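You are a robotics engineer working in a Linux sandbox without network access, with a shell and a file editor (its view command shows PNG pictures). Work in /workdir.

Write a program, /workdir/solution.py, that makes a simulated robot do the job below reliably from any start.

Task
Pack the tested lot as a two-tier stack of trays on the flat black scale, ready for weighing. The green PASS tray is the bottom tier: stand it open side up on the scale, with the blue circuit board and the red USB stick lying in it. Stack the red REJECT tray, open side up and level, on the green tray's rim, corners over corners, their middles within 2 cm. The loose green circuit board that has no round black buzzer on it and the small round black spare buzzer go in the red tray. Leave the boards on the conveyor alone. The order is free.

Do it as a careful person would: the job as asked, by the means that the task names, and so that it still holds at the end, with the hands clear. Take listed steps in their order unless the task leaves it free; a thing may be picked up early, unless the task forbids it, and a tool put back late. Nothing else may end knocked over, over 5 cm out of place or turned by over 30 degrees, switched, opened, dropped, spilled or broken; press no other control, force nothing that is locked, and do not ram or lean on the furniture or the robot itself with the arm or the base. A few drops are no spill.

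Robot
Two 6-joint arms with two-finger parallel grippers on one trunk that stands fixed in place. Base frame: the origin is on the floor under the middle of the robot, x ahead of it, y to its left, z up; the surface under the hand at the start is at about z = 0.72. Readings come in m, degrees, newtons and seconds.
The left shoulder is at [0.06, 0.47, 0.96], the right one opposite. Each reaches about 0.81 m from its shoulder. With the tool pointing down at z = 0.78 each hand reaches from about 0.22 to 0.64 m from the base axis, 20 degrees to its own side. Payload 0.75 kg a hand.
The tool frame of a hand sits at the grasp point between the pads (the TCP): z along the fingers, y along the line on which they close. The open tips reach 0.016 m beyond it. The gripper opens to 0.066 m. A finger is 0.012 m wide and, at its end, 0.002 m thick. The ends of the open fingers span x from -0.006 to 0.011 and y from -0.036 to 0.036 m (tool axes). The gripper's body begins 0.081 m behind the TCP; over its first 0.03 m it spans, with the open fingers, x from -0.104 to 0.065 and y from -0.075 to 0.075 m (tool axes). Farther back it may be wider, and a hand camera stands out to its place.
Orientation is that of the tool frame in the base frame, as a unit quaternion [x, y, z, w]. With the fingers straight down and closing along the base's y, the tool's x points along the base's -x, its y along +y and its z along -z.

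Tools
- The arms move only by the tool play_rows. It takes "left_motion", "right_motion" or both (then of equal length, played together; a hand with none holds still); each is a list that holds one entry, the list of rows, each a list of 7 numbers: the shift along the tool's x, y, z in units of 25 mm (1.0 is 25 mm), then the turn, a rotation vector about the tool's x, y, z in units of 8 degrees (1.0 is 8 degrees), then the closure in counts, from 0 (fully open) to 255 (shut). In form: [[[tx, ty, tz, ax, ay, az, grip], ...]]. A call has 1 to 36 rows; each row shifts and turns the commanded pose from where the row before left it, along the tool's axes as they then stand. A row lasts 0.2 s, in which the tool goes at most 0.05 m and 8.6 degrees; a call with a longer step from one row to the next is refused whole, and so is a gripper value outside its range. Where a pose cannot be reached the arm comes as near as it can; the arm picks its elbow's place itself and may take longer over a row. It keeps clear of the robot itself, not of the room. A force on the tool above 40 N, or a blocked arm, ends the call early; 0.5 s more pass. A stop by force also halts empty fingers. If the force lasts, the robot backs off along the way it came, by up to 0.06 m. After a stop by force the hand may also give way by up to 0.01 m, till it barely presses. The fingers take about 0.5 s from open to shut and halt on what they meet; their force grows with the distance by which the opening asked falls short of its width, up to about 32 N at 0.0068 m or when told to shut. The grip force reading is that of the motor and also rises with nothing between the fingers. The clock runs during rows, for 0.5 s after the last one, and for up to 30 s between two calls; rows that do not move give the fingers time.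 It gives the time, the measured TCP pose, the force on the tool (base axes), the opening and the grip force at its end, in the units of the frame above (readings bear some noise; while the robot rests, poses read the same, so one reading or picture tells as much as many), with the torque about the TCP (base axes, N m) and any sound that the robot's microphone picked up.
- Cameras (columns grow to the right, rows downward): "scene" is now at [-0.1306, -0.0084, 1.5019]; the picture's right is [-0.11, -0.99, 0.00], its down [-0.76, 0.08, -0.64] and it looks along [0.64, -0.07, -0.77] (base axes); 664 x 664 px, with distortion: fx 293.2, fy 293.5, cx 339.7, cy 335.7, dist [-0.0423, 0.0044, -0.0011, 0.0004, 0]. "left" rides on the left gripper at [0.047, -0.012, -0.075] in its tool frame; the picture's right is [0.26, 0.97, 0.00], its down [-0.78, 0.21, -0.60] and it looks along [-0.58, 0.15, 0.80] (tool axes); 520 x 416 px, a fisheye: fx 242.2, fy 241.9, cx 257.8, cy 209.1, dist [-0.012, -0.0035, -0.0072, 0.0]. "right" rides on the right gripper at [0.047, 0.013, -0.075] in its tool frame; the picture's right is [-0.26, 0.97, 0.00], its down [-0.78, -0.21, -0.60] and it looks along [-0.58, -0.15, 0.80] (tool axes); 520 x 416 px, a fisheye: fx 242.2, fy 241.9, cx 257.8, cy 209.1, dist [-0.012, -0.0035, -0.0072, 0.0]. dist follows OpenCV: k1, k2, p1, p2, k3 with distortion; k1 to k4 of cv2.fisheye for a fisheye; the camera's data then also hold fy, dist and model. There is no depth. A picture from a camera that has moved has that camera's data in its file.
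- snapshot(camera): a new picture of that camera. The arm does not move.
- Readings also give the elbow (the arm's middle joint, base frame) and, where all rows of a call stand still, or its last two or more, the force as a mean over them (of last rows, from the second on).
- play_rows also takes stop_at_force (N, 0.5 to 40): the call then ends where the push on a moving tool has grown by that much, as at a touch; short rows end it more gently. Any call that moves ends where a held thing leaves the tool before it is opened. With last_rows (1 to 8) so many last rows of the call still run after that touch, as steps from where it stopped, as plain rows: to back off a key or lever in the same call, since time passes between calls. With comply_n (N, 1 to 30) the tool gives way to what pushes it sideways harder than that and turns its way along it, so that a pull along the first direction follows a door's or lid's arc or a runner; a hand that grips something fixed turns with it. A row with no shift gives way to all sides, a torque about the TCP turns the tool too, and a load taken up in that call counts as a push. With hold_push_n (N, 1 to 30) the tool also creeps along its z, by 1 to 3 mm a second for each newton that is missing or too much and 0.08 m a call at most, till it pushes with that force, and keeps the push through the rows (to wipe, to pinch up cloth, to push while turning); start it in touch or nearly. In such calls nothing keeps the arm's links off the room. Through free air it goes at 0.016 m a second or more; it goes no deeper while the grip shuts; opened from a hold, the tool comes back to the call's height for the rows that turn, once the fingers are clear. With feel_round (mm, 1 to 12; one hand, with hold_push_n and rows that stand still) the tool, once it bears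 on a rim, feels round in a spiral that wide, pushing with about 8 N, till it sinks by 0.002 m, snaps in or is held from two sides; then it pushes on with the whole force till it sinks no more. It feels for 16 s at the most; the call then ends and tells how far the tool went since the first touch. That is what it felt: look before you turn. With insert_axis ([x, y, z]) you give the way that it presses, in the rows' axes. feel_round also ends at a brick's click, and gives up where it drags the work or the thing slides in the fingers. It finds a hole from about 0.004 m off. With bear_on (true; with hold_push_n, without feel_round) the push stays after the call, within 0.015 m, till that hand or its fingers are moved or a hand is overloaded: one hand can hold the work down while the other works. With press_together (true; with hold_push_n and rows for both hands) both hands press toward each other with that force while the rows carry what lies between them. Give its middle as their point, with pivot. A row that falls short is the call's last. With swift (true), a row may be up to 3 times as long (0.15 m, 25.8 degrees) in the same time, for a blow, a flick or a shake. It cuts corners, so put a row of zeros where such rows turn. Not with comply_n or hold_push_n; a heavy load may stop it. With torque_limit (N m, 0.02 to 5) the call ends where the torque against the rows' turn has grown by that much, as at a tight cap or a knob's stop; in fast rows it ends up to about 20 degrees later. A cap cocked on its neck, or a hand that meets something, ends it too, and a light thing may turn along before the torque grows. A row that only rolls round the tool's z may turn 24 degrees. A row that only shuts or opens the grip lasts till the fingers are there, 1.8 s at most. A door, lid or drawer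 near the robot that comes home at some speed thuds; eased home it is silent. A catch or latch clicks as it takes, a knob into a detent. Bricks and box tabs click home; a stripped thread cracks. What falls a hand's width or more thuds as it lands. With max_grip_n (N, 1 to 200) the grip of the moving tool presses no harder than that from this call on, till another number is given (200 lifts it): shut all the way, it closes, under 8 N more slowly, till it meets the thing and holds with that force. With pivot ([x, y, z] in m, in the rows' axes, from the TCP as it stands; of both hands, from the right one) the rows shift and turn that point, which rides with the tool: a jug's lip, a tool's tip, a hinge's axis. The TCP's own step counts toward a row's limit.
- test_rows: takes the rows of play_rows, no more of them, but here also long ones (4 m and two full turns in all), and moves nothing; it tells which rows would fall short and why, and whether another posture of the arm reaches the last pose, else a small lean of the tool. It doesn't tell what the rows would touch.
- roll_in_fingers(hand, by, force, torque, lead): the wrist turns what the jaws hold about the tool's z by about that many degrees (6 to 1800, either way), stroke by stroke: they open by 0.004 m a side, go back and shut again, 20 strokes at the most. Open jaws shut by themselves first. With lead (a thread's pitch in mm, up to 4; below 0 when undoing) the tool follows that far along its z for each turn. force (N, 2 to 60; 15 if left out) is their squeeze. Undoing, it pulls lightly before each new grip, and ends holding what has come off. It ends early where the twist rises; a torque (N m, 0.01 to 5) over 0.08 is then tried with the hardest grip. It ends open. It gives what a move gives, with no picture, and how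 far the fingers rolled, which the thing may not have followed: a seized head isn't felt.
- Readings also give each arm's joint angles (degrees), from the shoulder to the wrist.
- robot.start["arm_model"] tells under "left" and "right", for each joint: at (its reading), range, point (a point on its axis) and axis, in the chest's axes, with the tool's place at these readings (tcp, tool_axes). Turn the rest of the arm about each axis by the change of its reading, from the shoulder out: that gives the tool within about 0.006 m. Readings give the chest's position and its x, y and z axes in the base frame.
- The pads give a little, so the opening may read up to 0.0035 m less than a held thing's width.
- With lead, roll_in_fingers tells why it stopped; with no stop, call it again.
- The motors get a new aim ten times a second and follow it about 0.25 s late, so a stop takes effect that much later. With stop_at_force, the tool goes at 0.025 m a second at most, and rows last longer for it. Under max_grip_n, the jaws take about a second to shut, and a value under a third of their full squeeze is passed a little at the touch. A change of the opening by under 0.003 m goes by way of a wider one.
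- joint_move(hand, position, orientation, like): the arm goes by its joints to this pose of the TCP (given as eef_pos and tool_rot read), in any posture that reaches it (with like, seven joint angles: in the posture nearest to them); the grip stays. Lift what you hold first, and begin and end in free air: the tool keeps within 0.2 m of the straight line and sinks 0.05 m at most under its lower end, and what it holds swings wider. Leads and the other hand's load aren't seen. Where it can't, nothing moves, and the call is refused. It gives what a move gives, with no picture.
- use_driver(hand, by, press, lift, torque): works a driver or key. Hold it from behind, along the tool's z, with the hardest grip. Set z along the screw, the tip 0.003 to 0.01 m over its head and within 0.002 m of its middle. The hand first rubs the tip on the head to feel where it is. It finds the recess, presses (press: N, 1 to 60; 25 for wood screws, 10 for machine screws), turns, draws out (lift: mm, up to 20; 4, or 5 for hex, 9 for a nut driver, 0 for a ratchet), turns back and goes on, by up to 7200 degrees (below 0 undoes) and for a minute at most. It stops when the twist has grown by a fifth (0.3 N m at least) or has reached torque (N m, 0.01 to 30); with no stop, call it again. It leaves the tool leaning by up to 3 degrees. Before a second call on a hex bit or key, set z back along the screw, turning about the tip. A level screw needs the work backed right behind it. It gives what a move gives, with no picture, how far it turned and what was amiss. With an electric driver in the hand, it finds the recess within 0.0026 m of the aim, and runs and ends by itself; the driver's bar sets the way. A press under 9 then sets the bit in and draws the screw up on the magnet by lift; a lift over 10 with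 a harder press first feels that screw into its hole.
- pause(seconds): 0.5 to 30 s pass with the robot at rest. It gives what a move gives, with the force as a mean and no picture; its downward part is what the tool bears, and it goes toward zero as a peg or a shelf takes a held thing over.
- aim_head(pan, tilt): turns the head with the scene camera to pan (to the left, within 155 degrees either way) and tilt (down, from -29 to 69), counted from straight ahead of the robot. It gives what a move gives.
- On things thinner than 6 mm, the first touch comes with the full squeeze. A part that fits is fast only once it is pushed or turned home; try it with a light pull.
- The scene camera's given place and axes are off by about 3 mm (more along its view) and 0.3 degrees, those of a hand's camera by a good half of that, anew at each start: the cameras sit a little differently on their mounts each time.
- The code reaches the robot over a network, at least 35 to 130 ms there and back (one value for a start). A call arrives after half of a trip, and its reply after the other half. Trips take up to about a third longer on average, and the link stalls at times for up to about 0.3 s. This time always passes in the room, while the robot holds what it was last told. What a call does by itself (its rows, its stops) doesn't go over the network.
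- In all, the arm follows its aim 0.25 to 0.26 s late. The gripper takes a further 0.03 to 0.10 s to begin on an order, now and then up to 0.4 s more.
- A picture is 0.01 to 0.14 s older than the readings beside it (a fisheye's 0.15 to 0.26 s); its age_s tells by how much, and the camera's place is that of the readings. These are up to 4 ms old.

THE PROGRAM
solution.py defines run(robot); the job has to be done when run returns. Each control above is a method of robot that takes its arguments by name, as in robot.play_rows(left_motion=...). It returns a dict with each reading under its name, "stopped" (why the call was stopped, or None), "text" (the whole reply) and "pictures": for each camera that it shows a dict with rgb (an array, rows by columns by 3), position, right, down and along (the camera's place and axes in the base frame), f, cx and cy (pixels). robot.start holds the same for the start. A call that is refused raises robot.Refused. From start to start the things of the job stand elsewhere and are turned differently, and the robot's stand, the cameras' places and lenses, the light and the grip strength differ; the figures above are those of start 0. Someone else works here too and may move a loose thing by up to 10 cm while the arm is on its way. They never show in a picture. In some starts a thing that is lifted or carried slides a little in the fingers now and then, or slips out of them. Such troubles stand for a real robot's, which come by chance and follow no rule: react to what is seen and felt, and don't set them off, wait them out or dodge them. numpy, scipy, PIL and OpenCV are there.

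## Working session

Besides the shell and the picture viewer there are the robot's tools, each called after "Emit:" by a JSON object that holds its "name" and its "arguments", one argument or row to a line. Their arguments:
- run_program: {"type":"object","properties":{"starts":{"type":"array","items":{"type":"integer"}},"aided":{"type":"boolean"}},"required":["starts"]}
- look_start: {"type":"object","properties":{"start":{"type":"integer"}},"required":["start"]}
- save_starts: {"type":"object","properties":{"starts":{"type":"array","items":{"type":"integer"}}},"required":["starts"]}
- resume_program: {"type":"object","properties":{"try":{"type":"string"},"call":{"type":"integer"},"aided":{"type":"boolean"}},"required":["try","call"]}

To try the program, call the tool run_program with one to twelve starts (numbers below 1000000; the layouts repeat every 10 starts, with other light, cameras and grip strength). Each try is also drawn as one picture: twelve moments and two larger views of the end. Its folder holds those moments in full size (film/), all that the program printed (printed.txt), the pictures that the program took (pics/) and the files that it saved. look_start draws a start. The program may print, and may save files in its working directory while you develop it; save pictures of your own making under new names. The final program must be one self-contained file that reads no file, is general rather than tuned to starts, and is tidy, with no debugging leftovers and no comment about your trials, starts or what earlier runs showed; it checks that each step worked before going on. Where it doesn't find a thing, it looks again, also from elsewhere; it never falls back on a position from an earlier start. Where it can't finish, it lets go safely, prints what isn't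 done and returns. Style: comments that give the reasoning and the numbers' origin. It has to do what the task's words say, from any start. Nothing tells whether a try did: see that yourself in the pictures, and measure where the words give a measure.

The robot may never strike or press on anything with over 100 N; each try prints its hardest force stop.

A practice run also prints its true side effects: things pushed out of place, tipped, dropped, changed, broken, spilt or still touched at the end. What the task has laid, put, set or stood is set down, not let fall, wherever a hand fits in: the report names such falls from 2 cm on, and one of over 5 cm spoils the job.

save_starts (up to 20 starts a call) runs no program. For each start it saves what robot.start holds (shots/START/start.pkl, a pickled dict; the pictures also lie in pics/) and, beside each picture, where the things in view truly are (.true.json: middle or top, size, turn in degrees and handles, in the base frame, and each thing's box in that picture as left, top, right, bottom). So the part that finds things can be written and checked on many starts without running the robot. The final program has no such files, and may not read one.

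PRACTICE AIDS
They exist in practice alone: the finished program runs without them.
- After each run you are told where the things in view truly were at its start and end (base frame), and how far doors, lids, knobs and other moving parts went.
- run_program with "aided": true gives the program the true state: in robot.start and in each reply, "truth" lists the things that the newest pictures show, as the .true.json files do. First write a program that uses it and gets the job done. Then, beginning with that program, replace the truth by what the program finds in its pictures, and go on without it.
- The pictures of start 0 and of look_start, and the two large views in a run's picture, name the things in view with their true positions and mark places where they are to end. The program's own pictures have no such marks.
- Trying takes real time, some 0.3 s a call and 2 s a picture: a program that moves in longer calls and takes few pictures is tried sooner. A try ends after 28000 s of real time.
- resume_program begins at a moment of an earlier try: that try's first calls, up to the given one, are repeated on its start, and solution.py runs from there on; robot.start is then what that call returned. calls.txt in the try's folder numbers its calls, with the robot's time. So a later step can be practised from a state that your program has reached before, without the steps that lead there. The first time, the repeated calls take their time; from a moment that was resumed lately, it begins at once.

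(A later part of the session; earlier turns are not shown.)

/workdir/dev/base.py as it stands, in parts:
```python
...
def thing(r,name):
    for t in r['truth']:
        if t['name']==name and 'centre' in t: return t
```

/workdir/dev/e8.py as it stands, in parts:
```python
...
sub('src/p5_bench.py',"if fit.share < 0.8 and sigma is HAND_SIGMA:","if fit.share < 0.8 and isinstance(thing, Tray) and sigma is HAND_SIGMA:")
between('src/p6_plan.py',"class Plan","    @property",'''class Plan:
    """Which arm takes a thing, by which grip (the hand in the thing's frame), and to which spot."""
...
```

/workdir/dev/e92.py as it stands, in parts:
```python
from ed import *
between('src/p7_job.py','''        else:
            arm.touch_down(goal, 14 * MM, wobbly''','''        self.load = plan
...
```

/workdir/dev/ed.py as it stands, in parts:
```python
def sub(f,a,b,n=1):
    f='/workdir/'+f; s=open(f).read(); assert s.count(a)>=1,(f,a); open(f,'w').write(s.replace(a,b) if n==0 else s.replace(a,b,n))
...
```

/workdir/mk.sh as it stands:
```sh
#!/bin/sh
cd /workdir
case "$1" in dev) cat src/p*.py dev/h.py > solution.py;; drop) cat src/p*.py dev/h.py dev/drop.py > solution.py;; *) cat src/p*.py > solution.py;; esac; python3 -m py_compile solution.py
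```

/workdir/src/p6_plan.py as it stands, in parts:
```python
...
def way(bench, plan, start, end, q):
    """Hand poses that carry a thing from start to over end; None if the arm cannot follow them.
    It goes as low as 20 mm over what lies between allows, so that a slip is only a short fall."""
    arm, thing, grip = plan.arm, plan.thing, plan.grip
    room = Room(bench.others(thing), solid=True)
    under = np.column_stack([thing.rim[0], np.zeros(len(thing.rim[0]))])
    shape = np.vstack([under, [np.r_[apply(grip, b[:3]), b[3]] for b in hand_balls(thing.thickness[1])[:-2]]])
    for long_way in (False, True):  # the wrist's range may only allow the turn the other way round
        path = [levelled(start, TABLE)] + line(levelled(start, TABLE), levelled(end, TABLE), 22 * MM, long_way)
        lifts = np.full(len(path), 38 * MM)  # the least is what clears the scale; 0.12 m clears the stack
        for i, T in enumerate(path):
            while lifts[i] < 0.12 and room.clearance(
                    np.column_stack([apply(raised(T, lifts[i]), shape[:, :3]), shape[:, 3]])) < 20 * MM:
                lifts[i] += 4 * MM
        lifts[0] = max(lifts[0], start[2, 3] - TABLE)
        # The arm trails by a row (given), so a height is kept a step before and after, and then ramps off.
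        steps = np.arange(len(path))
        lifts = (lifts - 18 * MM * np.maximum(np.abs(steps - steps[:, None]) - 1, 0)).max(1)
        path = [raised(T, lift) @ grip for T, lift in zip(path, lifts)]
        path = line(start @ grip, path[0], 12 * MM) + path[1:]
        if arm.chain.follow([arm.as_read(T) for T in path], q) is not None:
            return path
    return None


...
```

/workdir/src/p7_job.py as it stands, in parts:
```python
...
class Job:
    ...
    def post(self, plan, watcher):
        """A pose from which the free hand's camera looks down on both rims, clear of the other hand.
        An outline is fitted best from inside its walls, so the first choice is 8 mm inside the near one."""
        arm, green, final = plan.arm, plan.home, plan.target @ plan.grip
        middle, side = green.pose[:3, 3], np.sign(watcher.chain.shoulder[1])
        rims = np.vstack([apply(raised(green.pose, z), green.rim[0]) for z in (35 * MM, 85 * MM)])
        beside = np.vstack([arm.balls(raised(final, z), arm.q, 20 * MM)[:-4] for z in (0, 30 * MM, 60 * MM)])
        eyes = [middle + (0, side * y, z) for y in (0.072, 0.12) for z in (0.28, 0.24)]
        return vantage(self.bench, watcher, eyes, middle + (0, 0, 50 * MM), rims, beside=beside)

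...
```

```bash
cd /workdir && cat src/p2_things.py && cat dev/c6.py
```

```text
# ---------------------------------------------------------------- things

TABLE = 0.72        # the bench's top (given)
WALL = 3 * MM       # a tray's walls and floor
FULL_GAP = 66 * MM  # the open gripper (given)
# With the fingers straight down an arm ends short of the scale. Each step of lean gains 24 mm,
# as the wrist lies 0.2 m behind the fingers.
LEANS = np.array([0, 7, -7, 14, -14, 21, -21, 28, -28, 35, -35, 42]) * DEG


def down(yaw=0.0, lean=0.0, roll=0.0):
    """Tool axes with the fingers down. The tool's x (the camera's side) points to yaw; a positive
    lean tips the hand over to that side, a positive roll to the right of it."""
    return turn(z=yaw) @ turn(x=roll) @ turn(y=lean) @ np.diag([1.0, -1.0, -1.0])


def pinch(point, yaw, lean, roll=0.0):
    """The hand's pose when the lowest corner of its finger tips is level with point. The tips lie
    16 mm beyond the TCP (given); their corners lie 7 mm either side of x = 1 mm."""
    tips = pose(np.add(point, (0, 0, 7 * MM * abs(np.sin(lean)))), down(yaw, lean, roll))
    return tips @ pose((-1 * MM, 0, -16 * MM))


class Thing:
    """A thing of the job. Its frame: middle of the underside, x along its length, z up.

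    A shape is its length, width and height in mm, and the two heights at which its near and far
    edges show. Its seat is its pose on its holder (the scale or a tray), or in the base frame if
    it has none; so what is packed goes along with its tray. A thing is astray from when it has
    left the fingers unplanned till it has been set down properly.

    What can be carried also has grips (hand poses in its frame), openings (gaps to come down with,
    the preferred one first) and a thickness (the gaps that can be read while it is held).
    """

    corner = 2 * MM  # the rounded part of a corner, left out of the outline
    pitch = 2 * MM   # between the points of the outline
    cell = 1.5 * MM  # grid of the search, a small part of the thing's width
    ring = 4 * MM    # width of the ring round it, in which its colour should not show
    band = np.inf    # how far in from the outline its colour should show
    slack = 3 * MM   # how far an edge may lie from where the search put it; less than to the next edge
    fussy = 0.5      # how much an uneven ring counts against a place
    bare = 0.4       # the share of the ring that has to be in view for a full score
    faint = 0.15     # the least score that counts as seen; a clear view scores 0.5 to 1
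    least = 0.45     # the least share of the visible outline that has to lie on edges
    parts = ()       # raised parts of another colour

    def __init__(self, name, colour, *shapes):
        self.name, self.colour, self.shapes = name, colour, shapes
        self.holder, self.seat, self.astray = None, None, False
        self.take_shape(shapes[0])

    def take_shape(self, shape):
        self.shape = shape
        self.size, self.outline_z = np.array(shape[:3]) * MM, np.array(shape[3:]) * MM
        self.corners = box(self.size * [-.5, -.5, 0], self.size * [.5, .5, 1])
        self.rim = self.edge()

    @property
    def pose(self):
        """Where it is in the base frame; None if that is not known."""
        if self.holder is None:
            return self.seat
        return None if self.holder.pose is None else self.holder.pose @ self.seat

    @property
    def aslant(self):
        """Whether it may lean on others; the small things are too short to bridge anything."""
        return self.astray and self.size[0] > 60 * MM

    def put(self, T, holder=None):
        self.holder, self.seat = holder, T if holder is None else inv(holder.pose) @ T

    def lose(self, T=None):
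        """Note that it lies somewhere near its last pose, or near T, perhaps on a slant."""
        self.put(self.pose if T is None else T)
        self.astray = True

    def turned_like(self, T, like):
        """An outline does not tell the ends apart: T or T turned end for end, whichever is nearer to like."""
        return T if like is None or T[:3, 0] @ like[:3, 0] >= 0 else T @ flat(0, 0, 0, np.pi)

    def trust(self, fit):
        """What a patch of its colour is worth, by the share of the outline that lies on edges."""
        return fit.share ** 1.5

    def blocks(self):
        """Boxes (low and high corner) that a hand must keep out of."""
        return [(self.corners[0], self.corners[-1])]

    def covers(self, point, margin=0.0):
        return (np.abs(apply(inv(self.pose), point)[:2]) < self.size[:2] / 2 + margin).all()

    def edge(self):
        """Points round its underside, with their outward normals."""
        half = self.size[:2] / 2
        points, normals = [], []
        for axis, sign in itertools.product((0, 1), (-1, 1)):
            n, t = np.eye(3)[axis] * sign, np.eye(3)[1 - axis]
            span = half[1 - axis] - self.corner
            for s in np.linspace(-span, span, int(2 * span / self.pitch) + 2):
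                points.append(n * half[axis] + t * s)
                normals.append(n)
        return np.array(points), np.array(normals)

    def outline(self, eye):
        """Points on the silhouette seen from eye: the foot of the sides that face it, the top of the others."""
        points, normals = self.rim[0].copy(), self.rim[1]
        points[:, 2] = np.where(((eye - points) * normals).sum(1) > 0, *self.outline_z)
        return points, normals

    def stencil(self, yaw, eye, cell, ring):
        """Masks of the silhouette and of a ring round it, as seen on the plane at half its height.
        The blurred strip along the outline belongs to neither."""
        n = int((np.linalg.norm(self.size) * 0.7 + 2 * ring) / cell)

        def drawn(points):
            rays = points @ turn(z=yaw).T - eye
            on_plane = eye[:2] + rays[:, :2] * (self.outline_z.mean() - eye[2]) / rays[:, 2:]
            hull = cv2.convexHull(np.int32(np.round((on_plane[:, ::-1] / cell + n) * 16)))
            return cv2.fillConvexPoly(np.zeros((2 * n + 1, 2 * n + 1), np.uint8), hull, 1, shift=4)

        inside = drawn(np.vstack([self.rim[0] + (0, 0, z) for z in self.outline_z]))
        distance = cv2.distanceTransform(1 - inside, cv2.DIST_L2, 5) * cell
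        around = (distance > ring / 2) & (distance < ring * 1.5)
        depth = (cv2.distanceTransform(inside, cv2.DIST_L2, 5) - 0.5) * cell
        inside &= (depth > ring / 6) & (depth < self.band)
        for part in self.parts:
            inside &= 1 - drawn(part.corners)
        return np.float32(inside), np.float32(around)


class Scale(Thing):
    """Only its border counts, since a tray may cover the rest. Shadows and fixtures are dark
    too, so its outline weighs more than its colour."""

    corner, pitch = 22 * MM, 6 * MM
    cell, ring = 4 * MM, 8 * MM
    slack, band = 12 * MM, 17 * MM
    faint = 0.05

    def trust(self, fit):
        """It is read from the robot's side. A sheen can hide its near end, so that the rest looks
        like a scale that stands crosswise; only a clear view is believed in that."""
        return fit.share ** 3 * (1 if abs(wrap(yaw_of(fit.pose), np.pi)) < 45 * DEG else 0.2)


class Tray(Thing):
    """Too wide for the gripper, so it is pinched by a wall."""

    corner, pitch = 7 * MM, 5 * MM
    cell, ring = 3 * MM, 8 * MM
    slack, band = 15 * MM, 20 * MM
    # The opening leaves 15 mm either side of the wall. The pads give, so a wall reads about 2 mm.
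    openings, thickness = (34 * MM,), (0.5 * MM, 6 * MM)

    def blocks(self):
        low, high = self.corners[0], self.corners[-1]
        return [wall for axis in np.eye(3, dtype=bool)[:2] for wall in
                ((low, np.where(axis, low + WALL, high)), (np.where(axis, high - WALL, low), high))]

    def grips(self):
        """At the middle of a wall, where the weight does not twist it in the pads, with 22 mm of
        wall between them and the tips 10 mm over the floor."""
        for side in range(4):
            out = side * np.pi / 2
            middle = turn(z=out)[:, 0] * (self.size[side % 2] - WALL) / 2 + (0, 0, 13 * MM)
            for camera, lean in itertools.product((-1, 1), LEANS):
                yield pinch(middle, out + camera * np.pi / 2, lean)


class Board(Thing):
    """Its top is 5 mm high and carries two connector rows, 6 mm wide, 25 mm either side of its
    middle. Its whole width leaves the open fingers only 2 mm a side, so it is pinched by a row,
    unless it lies on its face."""

    corner, pitch = 2 * MM, 3 * MM
    cell, ring = 2 * MM, 4 * MM
    slack, faint = 4 * MM, 0.08
    parts = [Solid(box((-38 * MM, s * 22 * MM, 5 * MM), (38 * MM, s * 28 * MM, 12 * MM))) for s in (-1, 1)]
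    overturned = False

    @property
    def openings(self):
        return (FULL_GAP,) if self.overturned else (24 * MM,)

    @property
    def thickness(self):
        return (50 * MM, 63 * MM) if self.overturned else (2.5 * MM, 10 * MM)

    def grips(self):
        """Within 10 mm of a row's middle, as other parts stand near its ends; a hand that leans for
        reach takes its own side of that. The 3 degrees of roll let the inner finger land on the
        board first, so that the outer one closes over the board's edge and not against it."""
        for row, yaw, lean in itertools.product((-1, 1), (0, np.pi), LEANS):
            along = np.cos(yaw) * np.clip(lean / (15 * DEG), -1, 1) * 10 * MM
            if self.overturned:
                yield pinch((0, row * 1 * MM, 0), yaw, lean)
            else:
                yield pinch((along, row * 25 * MM, 5 * MM), yaw, lean, row * np.cos(yaw) * 3 * DEG)

    def note_side(self, view):
        """On the underside the board's own colour shows where the black connectors would."""
        rows = apply(self.pose, np.array([(x, y, 11) for x in np.linspace(-34, 34, 30) for y in (-25, 25)]) * MM)
        seen = view.shows(rows)
        tint = view.sample(view.map(self.colour), view.project(rows)[None])[0]
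        self.overturned = seen.sum() > 10 and np.median(tint[seen]) > 15


class Stick(Thing):
    """Its frame is that of its red body, which is gripped across its width."""

    openings, thickness = (36 * MM, 28 * MM), (6 * MM, 21 * MM)

    def blocks(self):
        """The bare plug stands out by up to 14 mm, at either end for all the outline tells."""
        return [(self.corners[0] - (14 * MM, 0, 0), self.corners[-1] + (14 * MM, 0, 0))]

    def grips(self):
        """A rolled hand gets in beside a wall; it is raised by what its lower finger sinks."""
        for yaw, lean, roll in itertools.product((0, np.pi), LEANS, (0, 12 * DEG, -12 * DEG)):
            yield pinch((0, 0, 14 * MM * abs(roll)), yaw, lean, roll)


class Buzzer(Thing):
    """A dark dot of a few pixels, like any screw or hole; what sets it apart is the bare bench all round."""

    cell, ring = 1 * MM, 4 * MM
    fussy, bare, faint, least = 2.0, 0.8, 0.12, 0.52
    openings, thickness = (30 * MM, 22 * MM), (7 * MM, 15 * MM)

    def grips(self):
        for yaw, lean in itertools.product(np.arange(0, 360, 30) * DEG, LEANS):
            yield pinch((0, 0, 0), yaw, lean)

    def trust(self, fit):
        return 0.5 + 0.5 * fit.share

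    def turned_like(self, T, like):
        return T if like is None else pose(T[:3, 3], like[:3, :3])

    def edge(self):
        angles = np.arange(0, 360, 15) * DEG
        normals = np.column_stack([np.cos(angles), np.sin(angles), 0 * angles])
        return normals * self.size[0] / 2, normals
from c1 import *
import time
for i in range(10):
    j=make(i); b=j.bench; out=''; t0=time.time()
    while b.todo():
        t=next(t for t in b.todo() if b.ready(t)); h=b.homes[t]
        p=make_plan(b,j.arms,t)
        if p is None: out+='| %s NONE'%t.name; t.put(h.pose@b.spots(t)[0],h); continue
        room=b.room(t); cl=[]
        for T,g in ((t.pose@p.grip,p.opening),(p.target@p.grip,t.thickness[1]+.004)):
            cl.append(room.clearance(p.arm.balls(T,p.arm.angles(T),g))*1000)
        out+='| %s %s l%.0f c%.0f %.0f '%(t.name[0]+t.name.split()[-1][0],p.arm.side[0],np.arcsin(-p.grip[2,0])/DEG,*cl)
        t.put(p.target,h)
    print(i,out,'%.0fs'%(time.time()-t0))
```

```bash
cd /workdir && cat src/p5_bench.py && cat dev/h.py
```

```text
# ---------------------------------------------------------------- what stands where

# Boxes to keep out of. The robot's stand differs by 5 cm ahead and sideways, so each box is drawn
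# where its fixture comes nearest.
STAND_PLAY = 0.05
DECK = ((-0.2, -0.7, 0.0), (0.18, 0.7, 0.855))       # what the robot's shoulders stand on
FRAME = ((0.22, -0.62, 0.0), (0.75, -0.51, 1.11))    # the guard at the bench's right end
POST = ((0.63, -0.62, 0.0), (0.75, -0.51, 1.40))     # its far post
CONVEYOR = ((0.65, -0.55, 0.0), (0.72, 0.27, 0.815))
MACHINE = ((0.70, -0.55, 0.0), (1.00, 0.90, 0.93))   # the test station behind the conveyor
PANEL = ((0.52, 0.225, 0.0), (0.75, 0.80, 0.80))     # the controls, with their buttons
FIXTURES = [DECK, FRAME, POST, CONVEYOR, MACHINE, PANEL]
# The bench between these. The boards with a buzzer ride on the conveyor, which is left out of the
# search, so the green board that is found here is the loose one.
BENCH_MIDDLE, BENCH_SPAN = (0.45, 0.04), (0.22, 0.53)
# How far a hand's camera and the scene camera may disagree about a place. The scene camera is off
# by up to 10 mm on the bench, and a hand by up to 15 mm (measured). A tilt of the hand that has
# not been taken out adds as much again: 6 degrees (given) over the 0.25 m from which it looks.
LEVEL_ERROR, TILTED_ERROR = 25 * MM, 50 * MM


class Bench:
    """What is known of the things, and how pictures bring it up to date."""

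    def __init__(self):
        self.scale = Scale("scale", "dark", (220, 170, 18, 0, 18))
        self.green = Tray("green tray", "green", (160, 120, 35, 0, 35))
        self.red = Tray("red tray", "red", (160, 120, 35, 0, 35))
        self.blue = Board("blue board", "blue", (94, 62, 12, 3.5, 5))
        self.board = Board("green board", "green", (94, 62, 12, 3.5, 5))
        # The stick's second shape is that on its narrow side, where it may land after a slip.
        self.stick = Stick("USB stick", "red", (43.5, 18, 9, 2.5, 6.5), (43.5, 9, 18, 2.5, 15.5))
        self.buzzer = Buzzer("buzzer", "dark", (12.6, 12.6, 10, 0, 10))
        self.parts = [self.blue, self.board, self.stick, self.buzzer]
        # Large before small: each is found first, and then kept from passing for those after it.
        self.things = [self.scale, self.green, self.red] + self.parts
        # Where each thing goes. Of those that are ready, the first in this order is taken.
        self.homes = {self.buzzer: self.red, self.green: self.scale, self.stick: self.green,
                      self.blue: self.green, self.red: self.green, self.board: self.red}
        self.misses = []  # (thing, pose) where the scene camera saw a part and a hand did not get it

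    def todo(self):
        return [thing for thing, home in self.homes.items() if thing.holder is not home]

    def ready(self, thing):
        """Whether its home is in place; the red tray, as a lid, also waits for what goes under it.
        Parts that lie where the stack is to be built are packed first, wherever their trays stand."""
        if self.green.holder is None and self.scale.pose is not None:
            loose = [t for t in self.parts if t.holder is None and t.pose is not None]
            on_scale = [t for t in loose if any(self.scale.covers(c, -10 * MM) for c in apply(t.pose, t.corners))]
            if on_scale:
                return thing in on_scale
            # Up to 60 mm behind the scale, the stack would hide the buzzer and be in the hand's way.
            if thing is self.buzzer and thing in loose and self.scale.covers(thing.pose[:3, 3] - (60 * MM, 0, 0)):
                return True
        first = [self.homes[thing]] + [self.stick, self.blue] * (thing is self.red)
        return not set(first) & set(self.todo())

    def others(self, thing=None):
        """The things whose place is known, but for this one and what it holds."""
        return [t for t in self.things if t.pose is not None and (thing is None or thing not in (t, t.holder))]

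    def room(self, thing):
        """What the hand that takes a thing must keep clear of."""
        return Room(t for t in self.others() if t is not thing)

    def spots(self, thing):
        """Where a thing may go, in its home's frame."""
        home = self.homes[thing]
        if thing is self.green:
            # The pan's middle lies 18 mm beyond the scale's, away from the tare button. 12 mm is
            # well on the pan and spares the arms some reach.
            far = np.sign(home.pose[0, 0])
            return [flat(far * 12 * MM, 0, home.size[2], yaw) for yaw in (np.pi / 2, -np.pi / 2)]
        if thing is self.red:
            return [flat(0, 0, home.size[2], yaw) for yaw in (0, np.pi)]

        # A tray takes a board and a small part, each at its own end of the 154 x 114 mm floor.
        mate = next(t for t in self.parts if self.homes[t] is home and t is not thing)
        end = np.sign(mate.seat[0, 3]) if mate.holder is home else 0
        if isinstance(thing, Board):
            # As near the middle as 9 mm from its mate allows, and at least 7 mm from the wall.
            xs = (-23 * MM, 23 * MM)
            if end:
                near = (end * apply(mate.seat, mate.rim[0])[:, 0]).min()
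                xs = [-end * np.clip(thing.size[0] / 2 + 9 * MM - near, 0, 23 * MM)]
            return [flat(x, 0, WALL, yaw) for x in xs for yaw in (0, np.pi)]
        # The right end if both are free, as far from the wall as leaves the board its room.
        end = -end or -np.sign(home.pose[1, 0])
        x, turns = (44, (90, -90)) if thing is self.stick else (41, range(0, 360, 30))
        return [flat(end * x * MM, y * MM, WALL, yaw * DEG) for y in (0, -12, 12) for yaw in turns]

    def masked(self, view, thing):
        """The view, without what other things hide or could pass off as this one."""
        masked = copy.copy(view)
        masked.blockers = list(view.blockers)
        if isinstance(thing, (Stick, Buzzer)):
            # The panel has small red and black buttons.
            masked.blockers.append((np.eye(4), Solid(box(*PANEL), 15 * MM)))
        for other in self.others(thing):
            if other in self.parts and self.things.index(other) > self.things.index(thing):
                continue
            if other in self.parts or other.colour == thing.colour:
                # All of it, unless it is in the tier below the one that is looked into.
                if not (thing.holder is self.red and other.pose[2, 3] < self.red.pose[2, 3] - 10 * MM):
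                    masked.blockers.append((other.pose, Solid(other.corners, 4 * MM)))
            elif isinstance(other, Tray) and not (thing.aslant or other is thing.holder or thing is self.red):
                # Only its walls, and not for what may stand on them or is known to lie between them.
                masked.blockers += [(other.pose, Solid(box(*wall), 1 * MM)) for wall in other.blocks()]
        return masked

    def floor(self, thing, eye, point):
        """The height at which a thing stands that is seen from eye in the direction of point: in or
        on a tray, on the scale or on the bench. A part that seems less than 20 mm in on a top more
        likely lies beside it; a tray that seems 20 mm out is too wide to stand beside it."""
        for holder in (self.red, self.green, self.scale):
            if holder.pose is None or self.things.index(holder) >= self.things.index(thing):
                continue
            inside = isinstance(holder, Tray) and thing in self.parts
            z = holder.pose[2, 3] + (WALL if inside else holder.size[2])
            middle = eye + (point - eye) * (z + thing.outline_z.mean() - eye[2]) / (point[2] - eye[2])
            if holder.covers(middle, 0 if inside else -20 * MM if thing in self.parts else 20 * MM):
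                return z
        return TABLE

    def floor_under(self, thing, point):
        return self.floor(thing, point + (0, 0, 1), point)

    def floors(self, thing, point):
        """The heights at which a thing may have come to lie near a point; a large one also on a rim."""
        near = point + np.array(list(itertools.product((-0.09, 0, 0.09), (-0.09, 0, 0.09), [0])))
        rims = {tray.pose[2, 3] + tray.size[2] for tray in self.others(thing)
                if thing.aslant and isinstance(tray, Tray) and tray.covers(point, 0.06)}
        return rims | {self.floor_under(thing, p) for p in near}

    def spot(self, view, thing, middle, span, base, sigma):
        """The best fit of a thing in a view, on whatever it stands; None if there is none."""
        view = self.masked(view, thing)
        for fit in find(view, thing, middle, span, base, sigma):
            point = apply(fit.pose, (0, 0, thing.outline_z.mean()))
            z = self.floor(thing, view.place[:3, 3], point)
            if abs(z - base) > 10 * MM and not thing.aslant:
                fit = (find(view, thing, point[:2], (0.06, 0.06), z, sigma) + [fit])[0]
            # What the scene camera sees where a hand has twice got nothing is something else.
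            if sigma is HAND_SIGMA or sum(t is thing and apart(T, fit.pose) < 15 * MM for t, T in self.misses) < 2:
                return fit
        return None

    def refit(self, view, thing, guess, sigma=HAND_SIGMA, least=0.6):
        """The thing's pose close to a guess, from a view that may show only a part of it; of a
        tray, the share least of what shows has to fit. The guess itself if too little is in view
        to tell; None if the thing is not there."""
        view, tray, enough = self.masked(view, thing), isinstance(thing, Tray), min(len(thing.rim[0]) / 4, 15)
        fit = fit_outline(view, thing, guess if tray else search_near(view, thing, guess, 10 * MM)[1], sigma)
        if fit.shown < enough:
            return guess
        # A label's edge can pass for a wall's, and two walls fit at any height. So unless all of a tray
        # fits, it is sought as far round, up and down as a hand may be off. Its colour decides, or,
        # where too little of that is in view to count, the nearness to the guess.
        if tray and fit.share < 0.95:
            starts = [raised(guess, dz) for dz in np.arange(-30, 31, 10) * MM if abs(dz) < 6 * sigma[2]]
            others = [fit_outline(view, thing, search_near(view, thing, T, TILTED_ERROR)[1], sigma) for T in starts]
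            fit = max([fit] + [other for other in others if other.share > 0.8 and other.count >= enough],
                      key=lambda fit: max(search_near(view, thing, fit.pose, 0, [0])[0], thing.faint) * fit.share ** 2
                      / (1 + np.sum(((fit.pose - guess)[:3, 3] / TILTED_ERROR) ** 2)))
        return fit.pose if fit.share > (least if tray else thing.least) else None

    def stands(self, view):
        """Whether the scene camera shows the stack where a hand left it; its place is noted anew.
        Only a strip of the green tray shows; 16 mm leaves that some error within the task's 20 mm."""
        green, red = self.green, self.red
        T = self.refit(view, red, red.pose, SCENE_SIGMA)
        if T is None or apart(T, red.pose) > TILTED_ERROR:
            return False
        view, below = copy.copy(view), levelled(T @ inv(red.seat), green.pose[2, 3])
        view.blockers = view.blockers + [(T, Solid(red.corners))]
        if apart(T, search_near(view, green, below, 40 * MM, [0])[1]) > 16 * MM:
            return False
        green.put(below, green.holder)
        return True

    def survey(self, view):
        """Find the scale, the trays and all that is not yet packed in the scene camera's view.
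        What is astray is left to the hands' cameras, which can tell a slant."""
        # The fixtures are masked where they are farthest, so as to hide nothing on the bench.
        view.blockers = [(pose((STAND_PLAY, STAND_PLAY * (fixture is PANEL), 0)), Solid(box(*fixture)))
                         for fixture in (CONVEYOR, MACHINE, PANEL)]
        scale, green, red = self.scale, self.green, self.red
        if red.holder is green and not self.stands(view):
            red.lose()
        covered = red.holder is green or (red.astray and green.pose is not None and green.covers(red.pose[:3, 3], 0.08))
        for thing in self.things:
            if thing in self.parts:
                hidden = thing.holder is not None
            else:
                hidden = covered or (thing is scale and green.astray)
            if hidden or thing.astray:
                continue
            fit = self.spot(view, thing, BENCH_MIDDLE, BENCH_SPAN, TABLE, SCENE_SIGMA)
            # A tray on the scale hides its far edge, and a fit may then slide by 20 mm along the
            # rest. So the scale keeps its place, unless it shows well somewhere else.
            if thing is scale and scale.pose is not None and fit is not None and (
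                    apart(fit.pose, scale.pose) < 30 * MM or fit.score < 2 * scale.faint):
                continue
            if fit is not None:
                thing.put(thing.turned_like(levelled(fit.pose), thing.pose), thing.holder)
            elif thing.pose is not None and thing in self.parts:
                thing.lose()
        if scale.pose is None or green.pose is None or green.astray or (covered and green.holder is scale):
            return
        # Within these bounds the green tray rests firmly on the pan, clear of the tare button.
        off = minus(green.pose, scale.pose @ self.spots(green)[0])
        square = np.linalg.norm(off[:3]) < 12 * MM and abs(wrap(off[5], np.pi)) < 8 * DEG
        green.put(green.pose, scale if square else None)

    def sight(self, view, thing, middle):
        """The best fit of a thing round a point in a hand's view; None if there is none.
        Someone may have moved it by 10 cm (given), and the hand's error comes on top of that."""
        lost = thing.astray or thing.pose is None
        shapes, bases = (thing.shapes, self.floors(thing, middle)) if lost else ([thing.shape], [middle[2]])
        best, lies = None, thing.shape
        for shape, base in itertools.product(shapes, bases):
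            thing.take_shape(shape)
            fit = self.spot(view, thing, middle[:2], (0.13, 0.13), base, HAND_SIGMA)
            if fit is not None and (best is None or fit.score > best.score):
                best, lies = fit, shape
        thing.take_shape(lies)
        return best

    def see(self, arm, thing, view):
        """Look for a thing round where it should be, and tell whether it is there.
        A clear view of a tray corrects the hand's pose; any other view corrects the thing's."""
        before = thing.pose
        fit = self.sight(view, thing, before[:3, 3])
        if fit is None:
            return False
        T = thing.turned_like(fit.pose, before)
        # An uncorrected hand may be off by 6 degrees and more (given), a corrected one by about 2.
        level = tilt_of(T) < (4 if thing.aslant else 9) * DEG
        sure = fit.share > 0.85 and fit.spread[3:5].max() < 2 * DEG
        if isinstance(thing, Tray) and level and sure and not thing.astray:
            # The tray is level, so the tilt that shows is the camera's and is taken out about the camera.
            eye = view.place[:3, 3]
            known = pose(eye, levelled(T)[:3, :3] @ T[:3, :3].T) @ pose(-eye) @ T
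            known = levelled(known, self.floor(thing, eye, apply(known, (0, 0, thing.outline_z.mean()))))
            # As far as the hand's own error can explain the rest, the tray is where the scene
            # camera saw it. Beyond that it has been moved, and only its height and level are known.
            if apart(known, before) < LEVEL_ERROR and abs(minus(known, before)[5]) < 9 * DEG:
                known = levelled(before, known[2, 3])
            arm.correct(T, known)
            view.place, T = arm.hand @ arm.mount, known
        elif level:
            T = levelled(T)
        thing.put(T, thing.holder)
        if thing.astray and isinstance(thing, Board):
            thing.note_side(view)
        return True

    def lies_in(self, arm, thing, view):
        """Whether the view shows a part down in its tray, with every corner between the walls and
        under the rim; it is noted either way. One that is already packed may also be out of sight."""
        home, packed = self.homes[thing], thing.holder is not None
        thing.put(thing.pose, home)
        if self.see(arm, thing, view):
            corners = apply(thing.seat, thing.corners)
            inside = (np.abs(corners) < home.size * (0.5, 0.5, 1) + (4 * MM, 4 * MM, 0)).all()
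        else:
            inside = packed and self.masked(view, thing).shows(apply(thing.pose, thing.corners)).mean() < 0.6
        if inside:
            thing.seat, thing.astray = levelled(thing.seat, WALL), False
        else:
            thing.lose()
        return inside


# ======== dev harness ========
import pickle, traceback, time
np.set_printoptions(precision=1, suppress=True, linewidth=200)
_N={'scale':'kitchen scale','green tray':'pass tray','red tray':'reject tray','blue board':'circuit board','green board':'circuit board without a buzzer','USB stick':'usb stick','buzzer':'spare buzzer'}
_TR={}; _F=[None,None,None]; _CALL=[0]; _SNAP=[0]; _CASES=[]; _LAST=[None]; _J=[]; _LOADED=set()
def _w(*a):
    print('[%d]'%_CALL[0],*a,file=_F[0]); _F[0].flush()
def _tp(n):
    t=_TR.get(_N[n])
    if t is None: return None
    return flat(t['centre'][0],t['centre'][1],t['foot_top_z'][0],(t['yaw']+(90 if t['size'][1]>t['size'][0] else 0))*DEG)
def _e(T,T0):
    if T is None or T0 is None: return None
    return np.r_[(T[:3,3]-T0[:3,3])*1000,wrap(yaw_of(T)-yaw_of(T0),np.pi)/DEG,tilt_of(T)/DEG]
def _md(d): return np.r_[d[:3]*1000,d[3:]/DEG]
class _Rob:
    def __init__(s,r): s.r=r; s.start=r.start; s.Refused=r.Refused; s.upd(r.start)
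    def upd(s,r):
        for t in r.get('truth',[]) or []:
            if 'size' in t and 'centre' in t and t['name'] in _N.values() and t['centre'][0]<0.72:
                o=_TR.get(t['name']); _TR[t['name']]=t
                if o is not None and _F[0] is not None and np.linalg.norm(np.subtract(o['centre'],t['centre']))>0.0025 and t['name'] not in _LOADED:
                    _w('TRUE MOVE',t['name'],np.subtract(t['centre'],o['centre'])*1000,'tilt',t.get('tilt'))
    def __getattr__(s,k):
        f=getattr(s.r,k)
        def g(**a):
            try: r=f(**a)
            except s.Refused as e: _w('REFUSED',k,e); raise
            _CALL[0]+=1
            if _J and _J[0].load: _LOADED.update(_N[x.name] for x in _J[0].bench.things if _J[0].load.thing in (x,x.holder))
            if k=='snapshot':
                s.upd(r)
                if not _J[0].load and a['camera']=='scene': _LOADED.clear()
                _SNAP[0]+=1; r['pictures'][a['camera']]['n']=_SNAP[0]
            else: _LAST[0]=r
            if r.get('stopped'): _w('STOPPED',r['stopped'])
            if 'heard' in r.get('text','') or 'sound' in r.get('text',''): _w('SOUND',[l for l in r['text'].split('\n') if 'heard' in l or 'sound' in l])
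            return r
        return g
def _wrap(cls,name,after,before=None):
    f=getattr(cls,name)
    def g(self,*a,**k):
        if before: before(self,name,*a)
        r=f(self,*a,**k); after(self,r,*a); return r
    setattr(cls,name,g)
def _case(b,kind,v,t,*a):
    _CASES.append(dict(kind=kind,call=_CALL[0],n=v.lens.get('n'),lens={k:x for k,x in v.lens.items() if k!='rgb'},place=v.place.copy(),
      blockers=[(T,s.corners,s.normals,s.offsets) for T,s in v.blockers],thing=t.name,args=a,
      state=[(x.holder and x.holder.name,x.seat) for x in b.things],astray=[x.astray for x in b.things],truth={x.name:_tp(x.name) for x in b.things},tilt={x.name:_TR.get(_N[x.name],{}).get('tilt') for x in b.things}))
def _rel(a,b):
    A,B=_tp(a),_tp(b)
    if A is None or B is None: return None
    return '%s tilt %s'%(_e(inv(B)@A,np.eye(4))[:4],_TR[_N[a]].get('tilt'))
def _se(t):
    if t.pose is None: return ' None'
    return (_e(t.pose,_tp(t.name))[:4] if _tp(t.name) is not None else t.pose[:3,3]*1000).round().astype(int)
_wrap(Bench,'survey',lambda j,r,v:_w('survey',*['%s%s%s'%(t.name,'*' if t.holder else '',_se(t)) for t in j.things if t.holder is None or isinstance(t,Tray)]))
_wrap(Bench,'see',lambda j,r,arm,t,*a:_w('see',arm.side,t.name,r,'ASTRAY'*t.astray+'OVER'*int(getattr(t,'overturned',0)),'%.2f %.2f'%(_F[2].score,_F[2].share) if _F[2] else None,_F[2] and _F[2].spread[3:5]/DEG,'err',_e(t.pose,_tp(t.name)),*(['shift',arm.shift*1000,Rotation.from_matrix(arm.twist).as_rotvec()/DEG] if isinstance(t,Tray) else [])))
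_mp=make_plan
def make_plan(b,arms,t,*a):
    p=_mp(b,arms,t,*a)
    if p is None: return p
    _w('PLAN',t.name,p.arm.side,'lean %.0f'%(np.arcsin(-p.grip[2,0])/DEG),p.grip[:3,3]*1000,'spot',p.spot[:2,3]*1000); return p
_wrap(Job,'pick',lambda j,p,t:_w('picked',t.name,'gap %.1f'%(p.arm.gap*1000)))
_wrap(Job,'lay',lambda j,p,t:_w('LAID',t.name,t.holder and t.holder.name,'seat',_e(t.seat,np.eye(4)) if t.holder else '','true',_rel(t.name,j.bench.homes[t].name)))
_wrap(Job,'stack',lambda j,p:_w('STACKED',_e(j.bench.red.seat,np.eye(4)),'true',_rel('red tray','green tray')))
_wrap(Bench,'stands',lambda b,r,v:_w('stands',r,np.array(getattr(b,'dbg',[0]))*1000),lambda b,k,v:_case(b,k,v,b.red))
_wrap(Job,'seek',lambda j,p,t:_w('SOUGHT',t.name,t.holder and t.holder.name,_e(t.pose,_tp(t.name)),'true tilt',_TR.get(_N[t.name],{}).get('tilt'),'z',_TR.get(_N[t.name],{}).get('foot_top_z')))
_MV=[]
_wrap(Arm,'move',lambda a,r,g,*x:_MV.append((a.hand[2,3]-g[2,3])*1000))
_wrap(Arm,'touch_down',lambda a,h,g,*r:_w('touch',a.side,'over %.1f'%(h*1000),'hand-goal',_md(minus(a.hand,g)),'deficits',np.array(_MV)),lambda *a:_MV.clear())
_wrap(Bench,'spot',lambda j,f,*a:0,_case)
_wrap(Bench,'sight',lambda j,f,*a:_F.__setitem__(2,f))
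_fo=fit_outline
def fit_outline(view,thing,guess,sigma):
    f=_fo(view,thing,guess,sigma); _F[1]=f; return f
_wrap(Bench,'refit',lambda j,T,v,t,g,*a:_w('  refit',t.name,'%.2f'%_F[1].share,_F[1].count,None if _F[1].pose is None else _md(minus(_F[1].pose,g)),'err',_e(T,_tp(t.name))),_case)
_wrap(Job,'offset',lambda j,off,*a:_w('   stack off',_md(off),'true',_e(_tp('red tray'),None if _tp('green tray') is None else raised(_tp('green tray'),.035)),_TR.get('reject tray',{}).get('tilt')))
_wrap(Job,'__init__',lambda j,r,*a:_J.__setitem__(slice(None),[j]))
_ti=Trouble.__init__
def _tinit(s,*a): _ti(s,*a); _w('TROUBLE',*a)
Trouble.__init__=_tinit
_run=run
def run(robot):
    _F[:]=[open('log.txt','w'),None,None]; _TR.clear(); _CALL[0]=_SNAP[0]=0; _CASES.clear(); t0=time.process_time()
    try: _run(_Rob(robot))
    except Exception:
        _w(traceback.format_exc()); print('CRASH',traceback.format_exc()[-300:])
    _w('END cpu %.0f'%(time.process_time()-t0),'t',_LAST[0]['t'],*['| %s %s'%(t.name,_rel(t.name,h.name)) for t,h in _J[0].bench.homes.items()])
    pickle.dump(dict(cases=_CASES,gains=dict(scene=_J[0].gain,**{a.side:a.gain for a in _J[0].arms})),open('cases.pkl','wb'))
```

```bash
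cd /workdir && cp -r src src_old8 && cat dev/ed.py dev/c1.py && python3 - <<'E'
import sys; sys.path.insert(0,'dev')
from ed import *
sub('src/p6_plan.py','''    It goes as low as 20 mm over what lies between allows, so that a slip is only a short fall."""''','''    It keeps 20 mm from what lies between and goes no higher, so that a slip is only a short fall."""''')
sub('src/p6_plan.py','''    under = np.column_stack([thing.rim[0], np.zeros(len(thing.rim[0]))])
''','''    # A load may hang 14 mm lower than thought: it draws the arm down, and tips by degrees in the fingers.
    under = np.column_stack([thing.rim[0] - (0, 0, 14 * MM), np.zeros(len(thing.rim[0]))])
''')
sub('src/p6_plan.py','''38 * MM)  # the least is what clears the scale; 0.12 m clears the stack''','''38 * MM)  # the least clears any part; 0.12 m clears the stack''')
sub('src/p7_job.py','''for z in (35 * MM, 85 * MM)])''','''for z in (35 * MM, 100 * MM)])''')
E
./mk.sh dev; cd dev; cat lib.py | head -50; time python3 c6.py
```

```text
def sub(f,a,b,n=1):
    f='/workdir/'+f; s=open(f).read(); assert s.count(a)>=1,(f,a); open(f,'w').write(s.replace(a,b) if n==0 else s.replace(a,b,n))
def between(f,a,b,new):
    f='/workdir/'+f; s=open(f).read(); i=s.index(a); j=s.index(b,i) if b else len(s); open(f,'w').write(s[:i]+new+s[j:])
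# offline: plans from the true layouts
from lib import *
import time
NAMES={'kitchen scale':'scale','pass tray':'green','reject tray':'red','circuit board':'blue','circuit board without a buzzer':'board','usb stick':'stick','spare buzzer':'buzzer'}
class R: pass
def make(i):
    r=R(); r.start=pickle.load(open(f'/workdir/shots/{i}/start.pkl','rb')); j=Job(r); LOG,_=load(20+i%10)
    for n,a in NAMES.items(): getattr(j.bench,a).put(true_pose(LOG[1]['truth'][n]))
    return j
if __name__=='__main__':
  for i in range(10):
    j=make(i); b=j.bench; out=''; t0=time.time()
    for t,h in b.homes.items():
        try: p=make_plan(b,j.arms,t)
        finally: pass
        a=p.arm; q0=a.angles(t.pose@p.grip); q1=a.angles(h.pose@p.spot@p.grip); lean=np.arcsin(-p.grip[2,0])/DEG
        out+='| %s%s c%.0f l%.0f r%.0f>%.0f '%(t.name[0]+t.name.split()[-1][0],a.side[0],p.cost,lean,q0[5]/DEG,q1[5]/DEG)
        if t is b.red:
            w=j.arms[a is j.arms[0]]; P=j.post(p,w)
            out+='w%s eye%s'%((((p.target@p.grip)-h.pose)[:2,3]*1000).round(),(((P@w.mount)-h.pose)[:2,3]*1000).round())
        t.put(h.pose@p.spot,h)
    print(i,out,'%.1fs'%(time.time()-t0))
import glob,pickle,json,os,sys
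for f in sorted(glob.glob('/workdir/src/p*.py')): exec(compile(open(f).read(),f,'exec'))
np.set_printoptions(precision=1,suppress=True,linewidth=190)
def readT(r,side): return pose(r[side+'_eef_pos'],Rotation.from_quat(r[side+'_tool_rot']).as_matrix())
def true_pose(t):
    yaw=t['yaw']+(90 if t['size'][1]>t['size'][0] else 0)
    return flat(t['centre'][0],t['centre'][1],t['foot_top_z'][0],yaw*DEG)
def truths(i):
    d={}
    for c in ['scene','left','right']:
        for t in json.load(open(f'/workdir/shots/{i}/pics/000_{c}.true.json'))['things']:
            if 'size' in t and 'centre' in t: d[t['name']]=t
    return d
def mmdeg(d): return np.r_[d[:3]*1000,d[3:]/DEG]
def draw(view,fits,fx=2):
    im=cv2.resize(view.lens['rgb'][...,::-1].copy(),None,fx=fx,fy=fx,interpolation=cv2.INTER_CUBIC)
    for f in fits:
        if f.pose is None: continue
        p,found,good,r=getattr(f,'debug',([],[],[],0))
        for a,b,g in zip(view.project(apply(f.pose,p)),found,good):
            cv2.circle(im,tuple(np.round((a+.5)*fx-.5).astype(int)),1,(0,255,255) if g else (255,0,255),-1)
    return im
def ray(view,uv):
    from scipy.optimize import least_squares
    f=lambda a: view.project(apply(view.place,[[a[0],a[1],1.0]]))[0]-uv
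    a=least_squares(f,[0,0.]).x; d=view.place[:3,:3]@np.r_[a,1]; return view.place[:3,3],d/np.linalg.norm(d)
def hit(view,uv,axis,val):
    o,d=ray(view,np.array(uv,float)); return o+d*(val-o[axis])/d[axis]
def load(s,run='005'): return pickle.load(open(f'/workdir/runs/{run}_start{s}/log.pkl','rb'))
0 | gt r l14 c15 13 | Us r l7 c6 3 | bb l l21 c42 8 | rt r l-0 c97 14 | bb r l21 c18 18 | gb l l-28 c22 10  8s
1 | gt l l-0 c48 13 | Us r l-14 c39 3 | bb l l7 c15 8 | rt r l7 c91 14 | bb r l14 c101 11 | gb l l-7 c62 14  18s
2 | gt l l-0 c45 13 | Us r l14 c13 3 | bb l l14 c41 8 | rt r l-0 c102 14 | bb r l-7 c16 15 | gb l l14 c67 14  10s
3 | gt l l-0 c56 13 | Us r l-7 c27 3 | bb l l-0 c21 8 | rt r l-0 c52 14 | bb r l14 c24 16 | gb l l-0 c34 14  8s
4 | bb r l14 c13 22 | gt l l7 c25 13 | Us r l-7 c17 3 | bb l l14 c39 8 | rt r l-0 c67 14 | gb l l-21 c54 13  9s
5 | gt r l-0 c19 13 | Us r l-0 c34 3 | bb l l14 c32 8 | rt r l-7 c20 14 | bb r l7 c17 16 | gb l l14 c22 14  13s
6 | gt l l-0 c63 13 | Us r l7 c39 3 | bb l l28 c10 8 | rt r l-0 c84 14 | bb r l-7 c45 15 | gb l l-0 c19 14  12s
7 | gt l l-14 c28 13 | Us r l-0 c18 3 | bb l l21 c55 8 | rt r l-0 c51 14 | bb r l7 c15 16 | gb l l21 c88 14  13s
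8 | gt l l-0 c31 13 | Us r l-0 c64 3 | bb l l7 c30 8 | rt r l-7 c63 14 | bb r l7 c14 16 | gb l l7 c30 14  10s
9 | gt l l-0 c50 13 | Us r l7 c13 3 | bb l l7 c-6 8 | rt r l-0 c61 14 | bb r l7 c11 16 | gb l l-0 c19 14  9s
real	1m52.339s
user	1m51.461s
sys	0m0.900s
```

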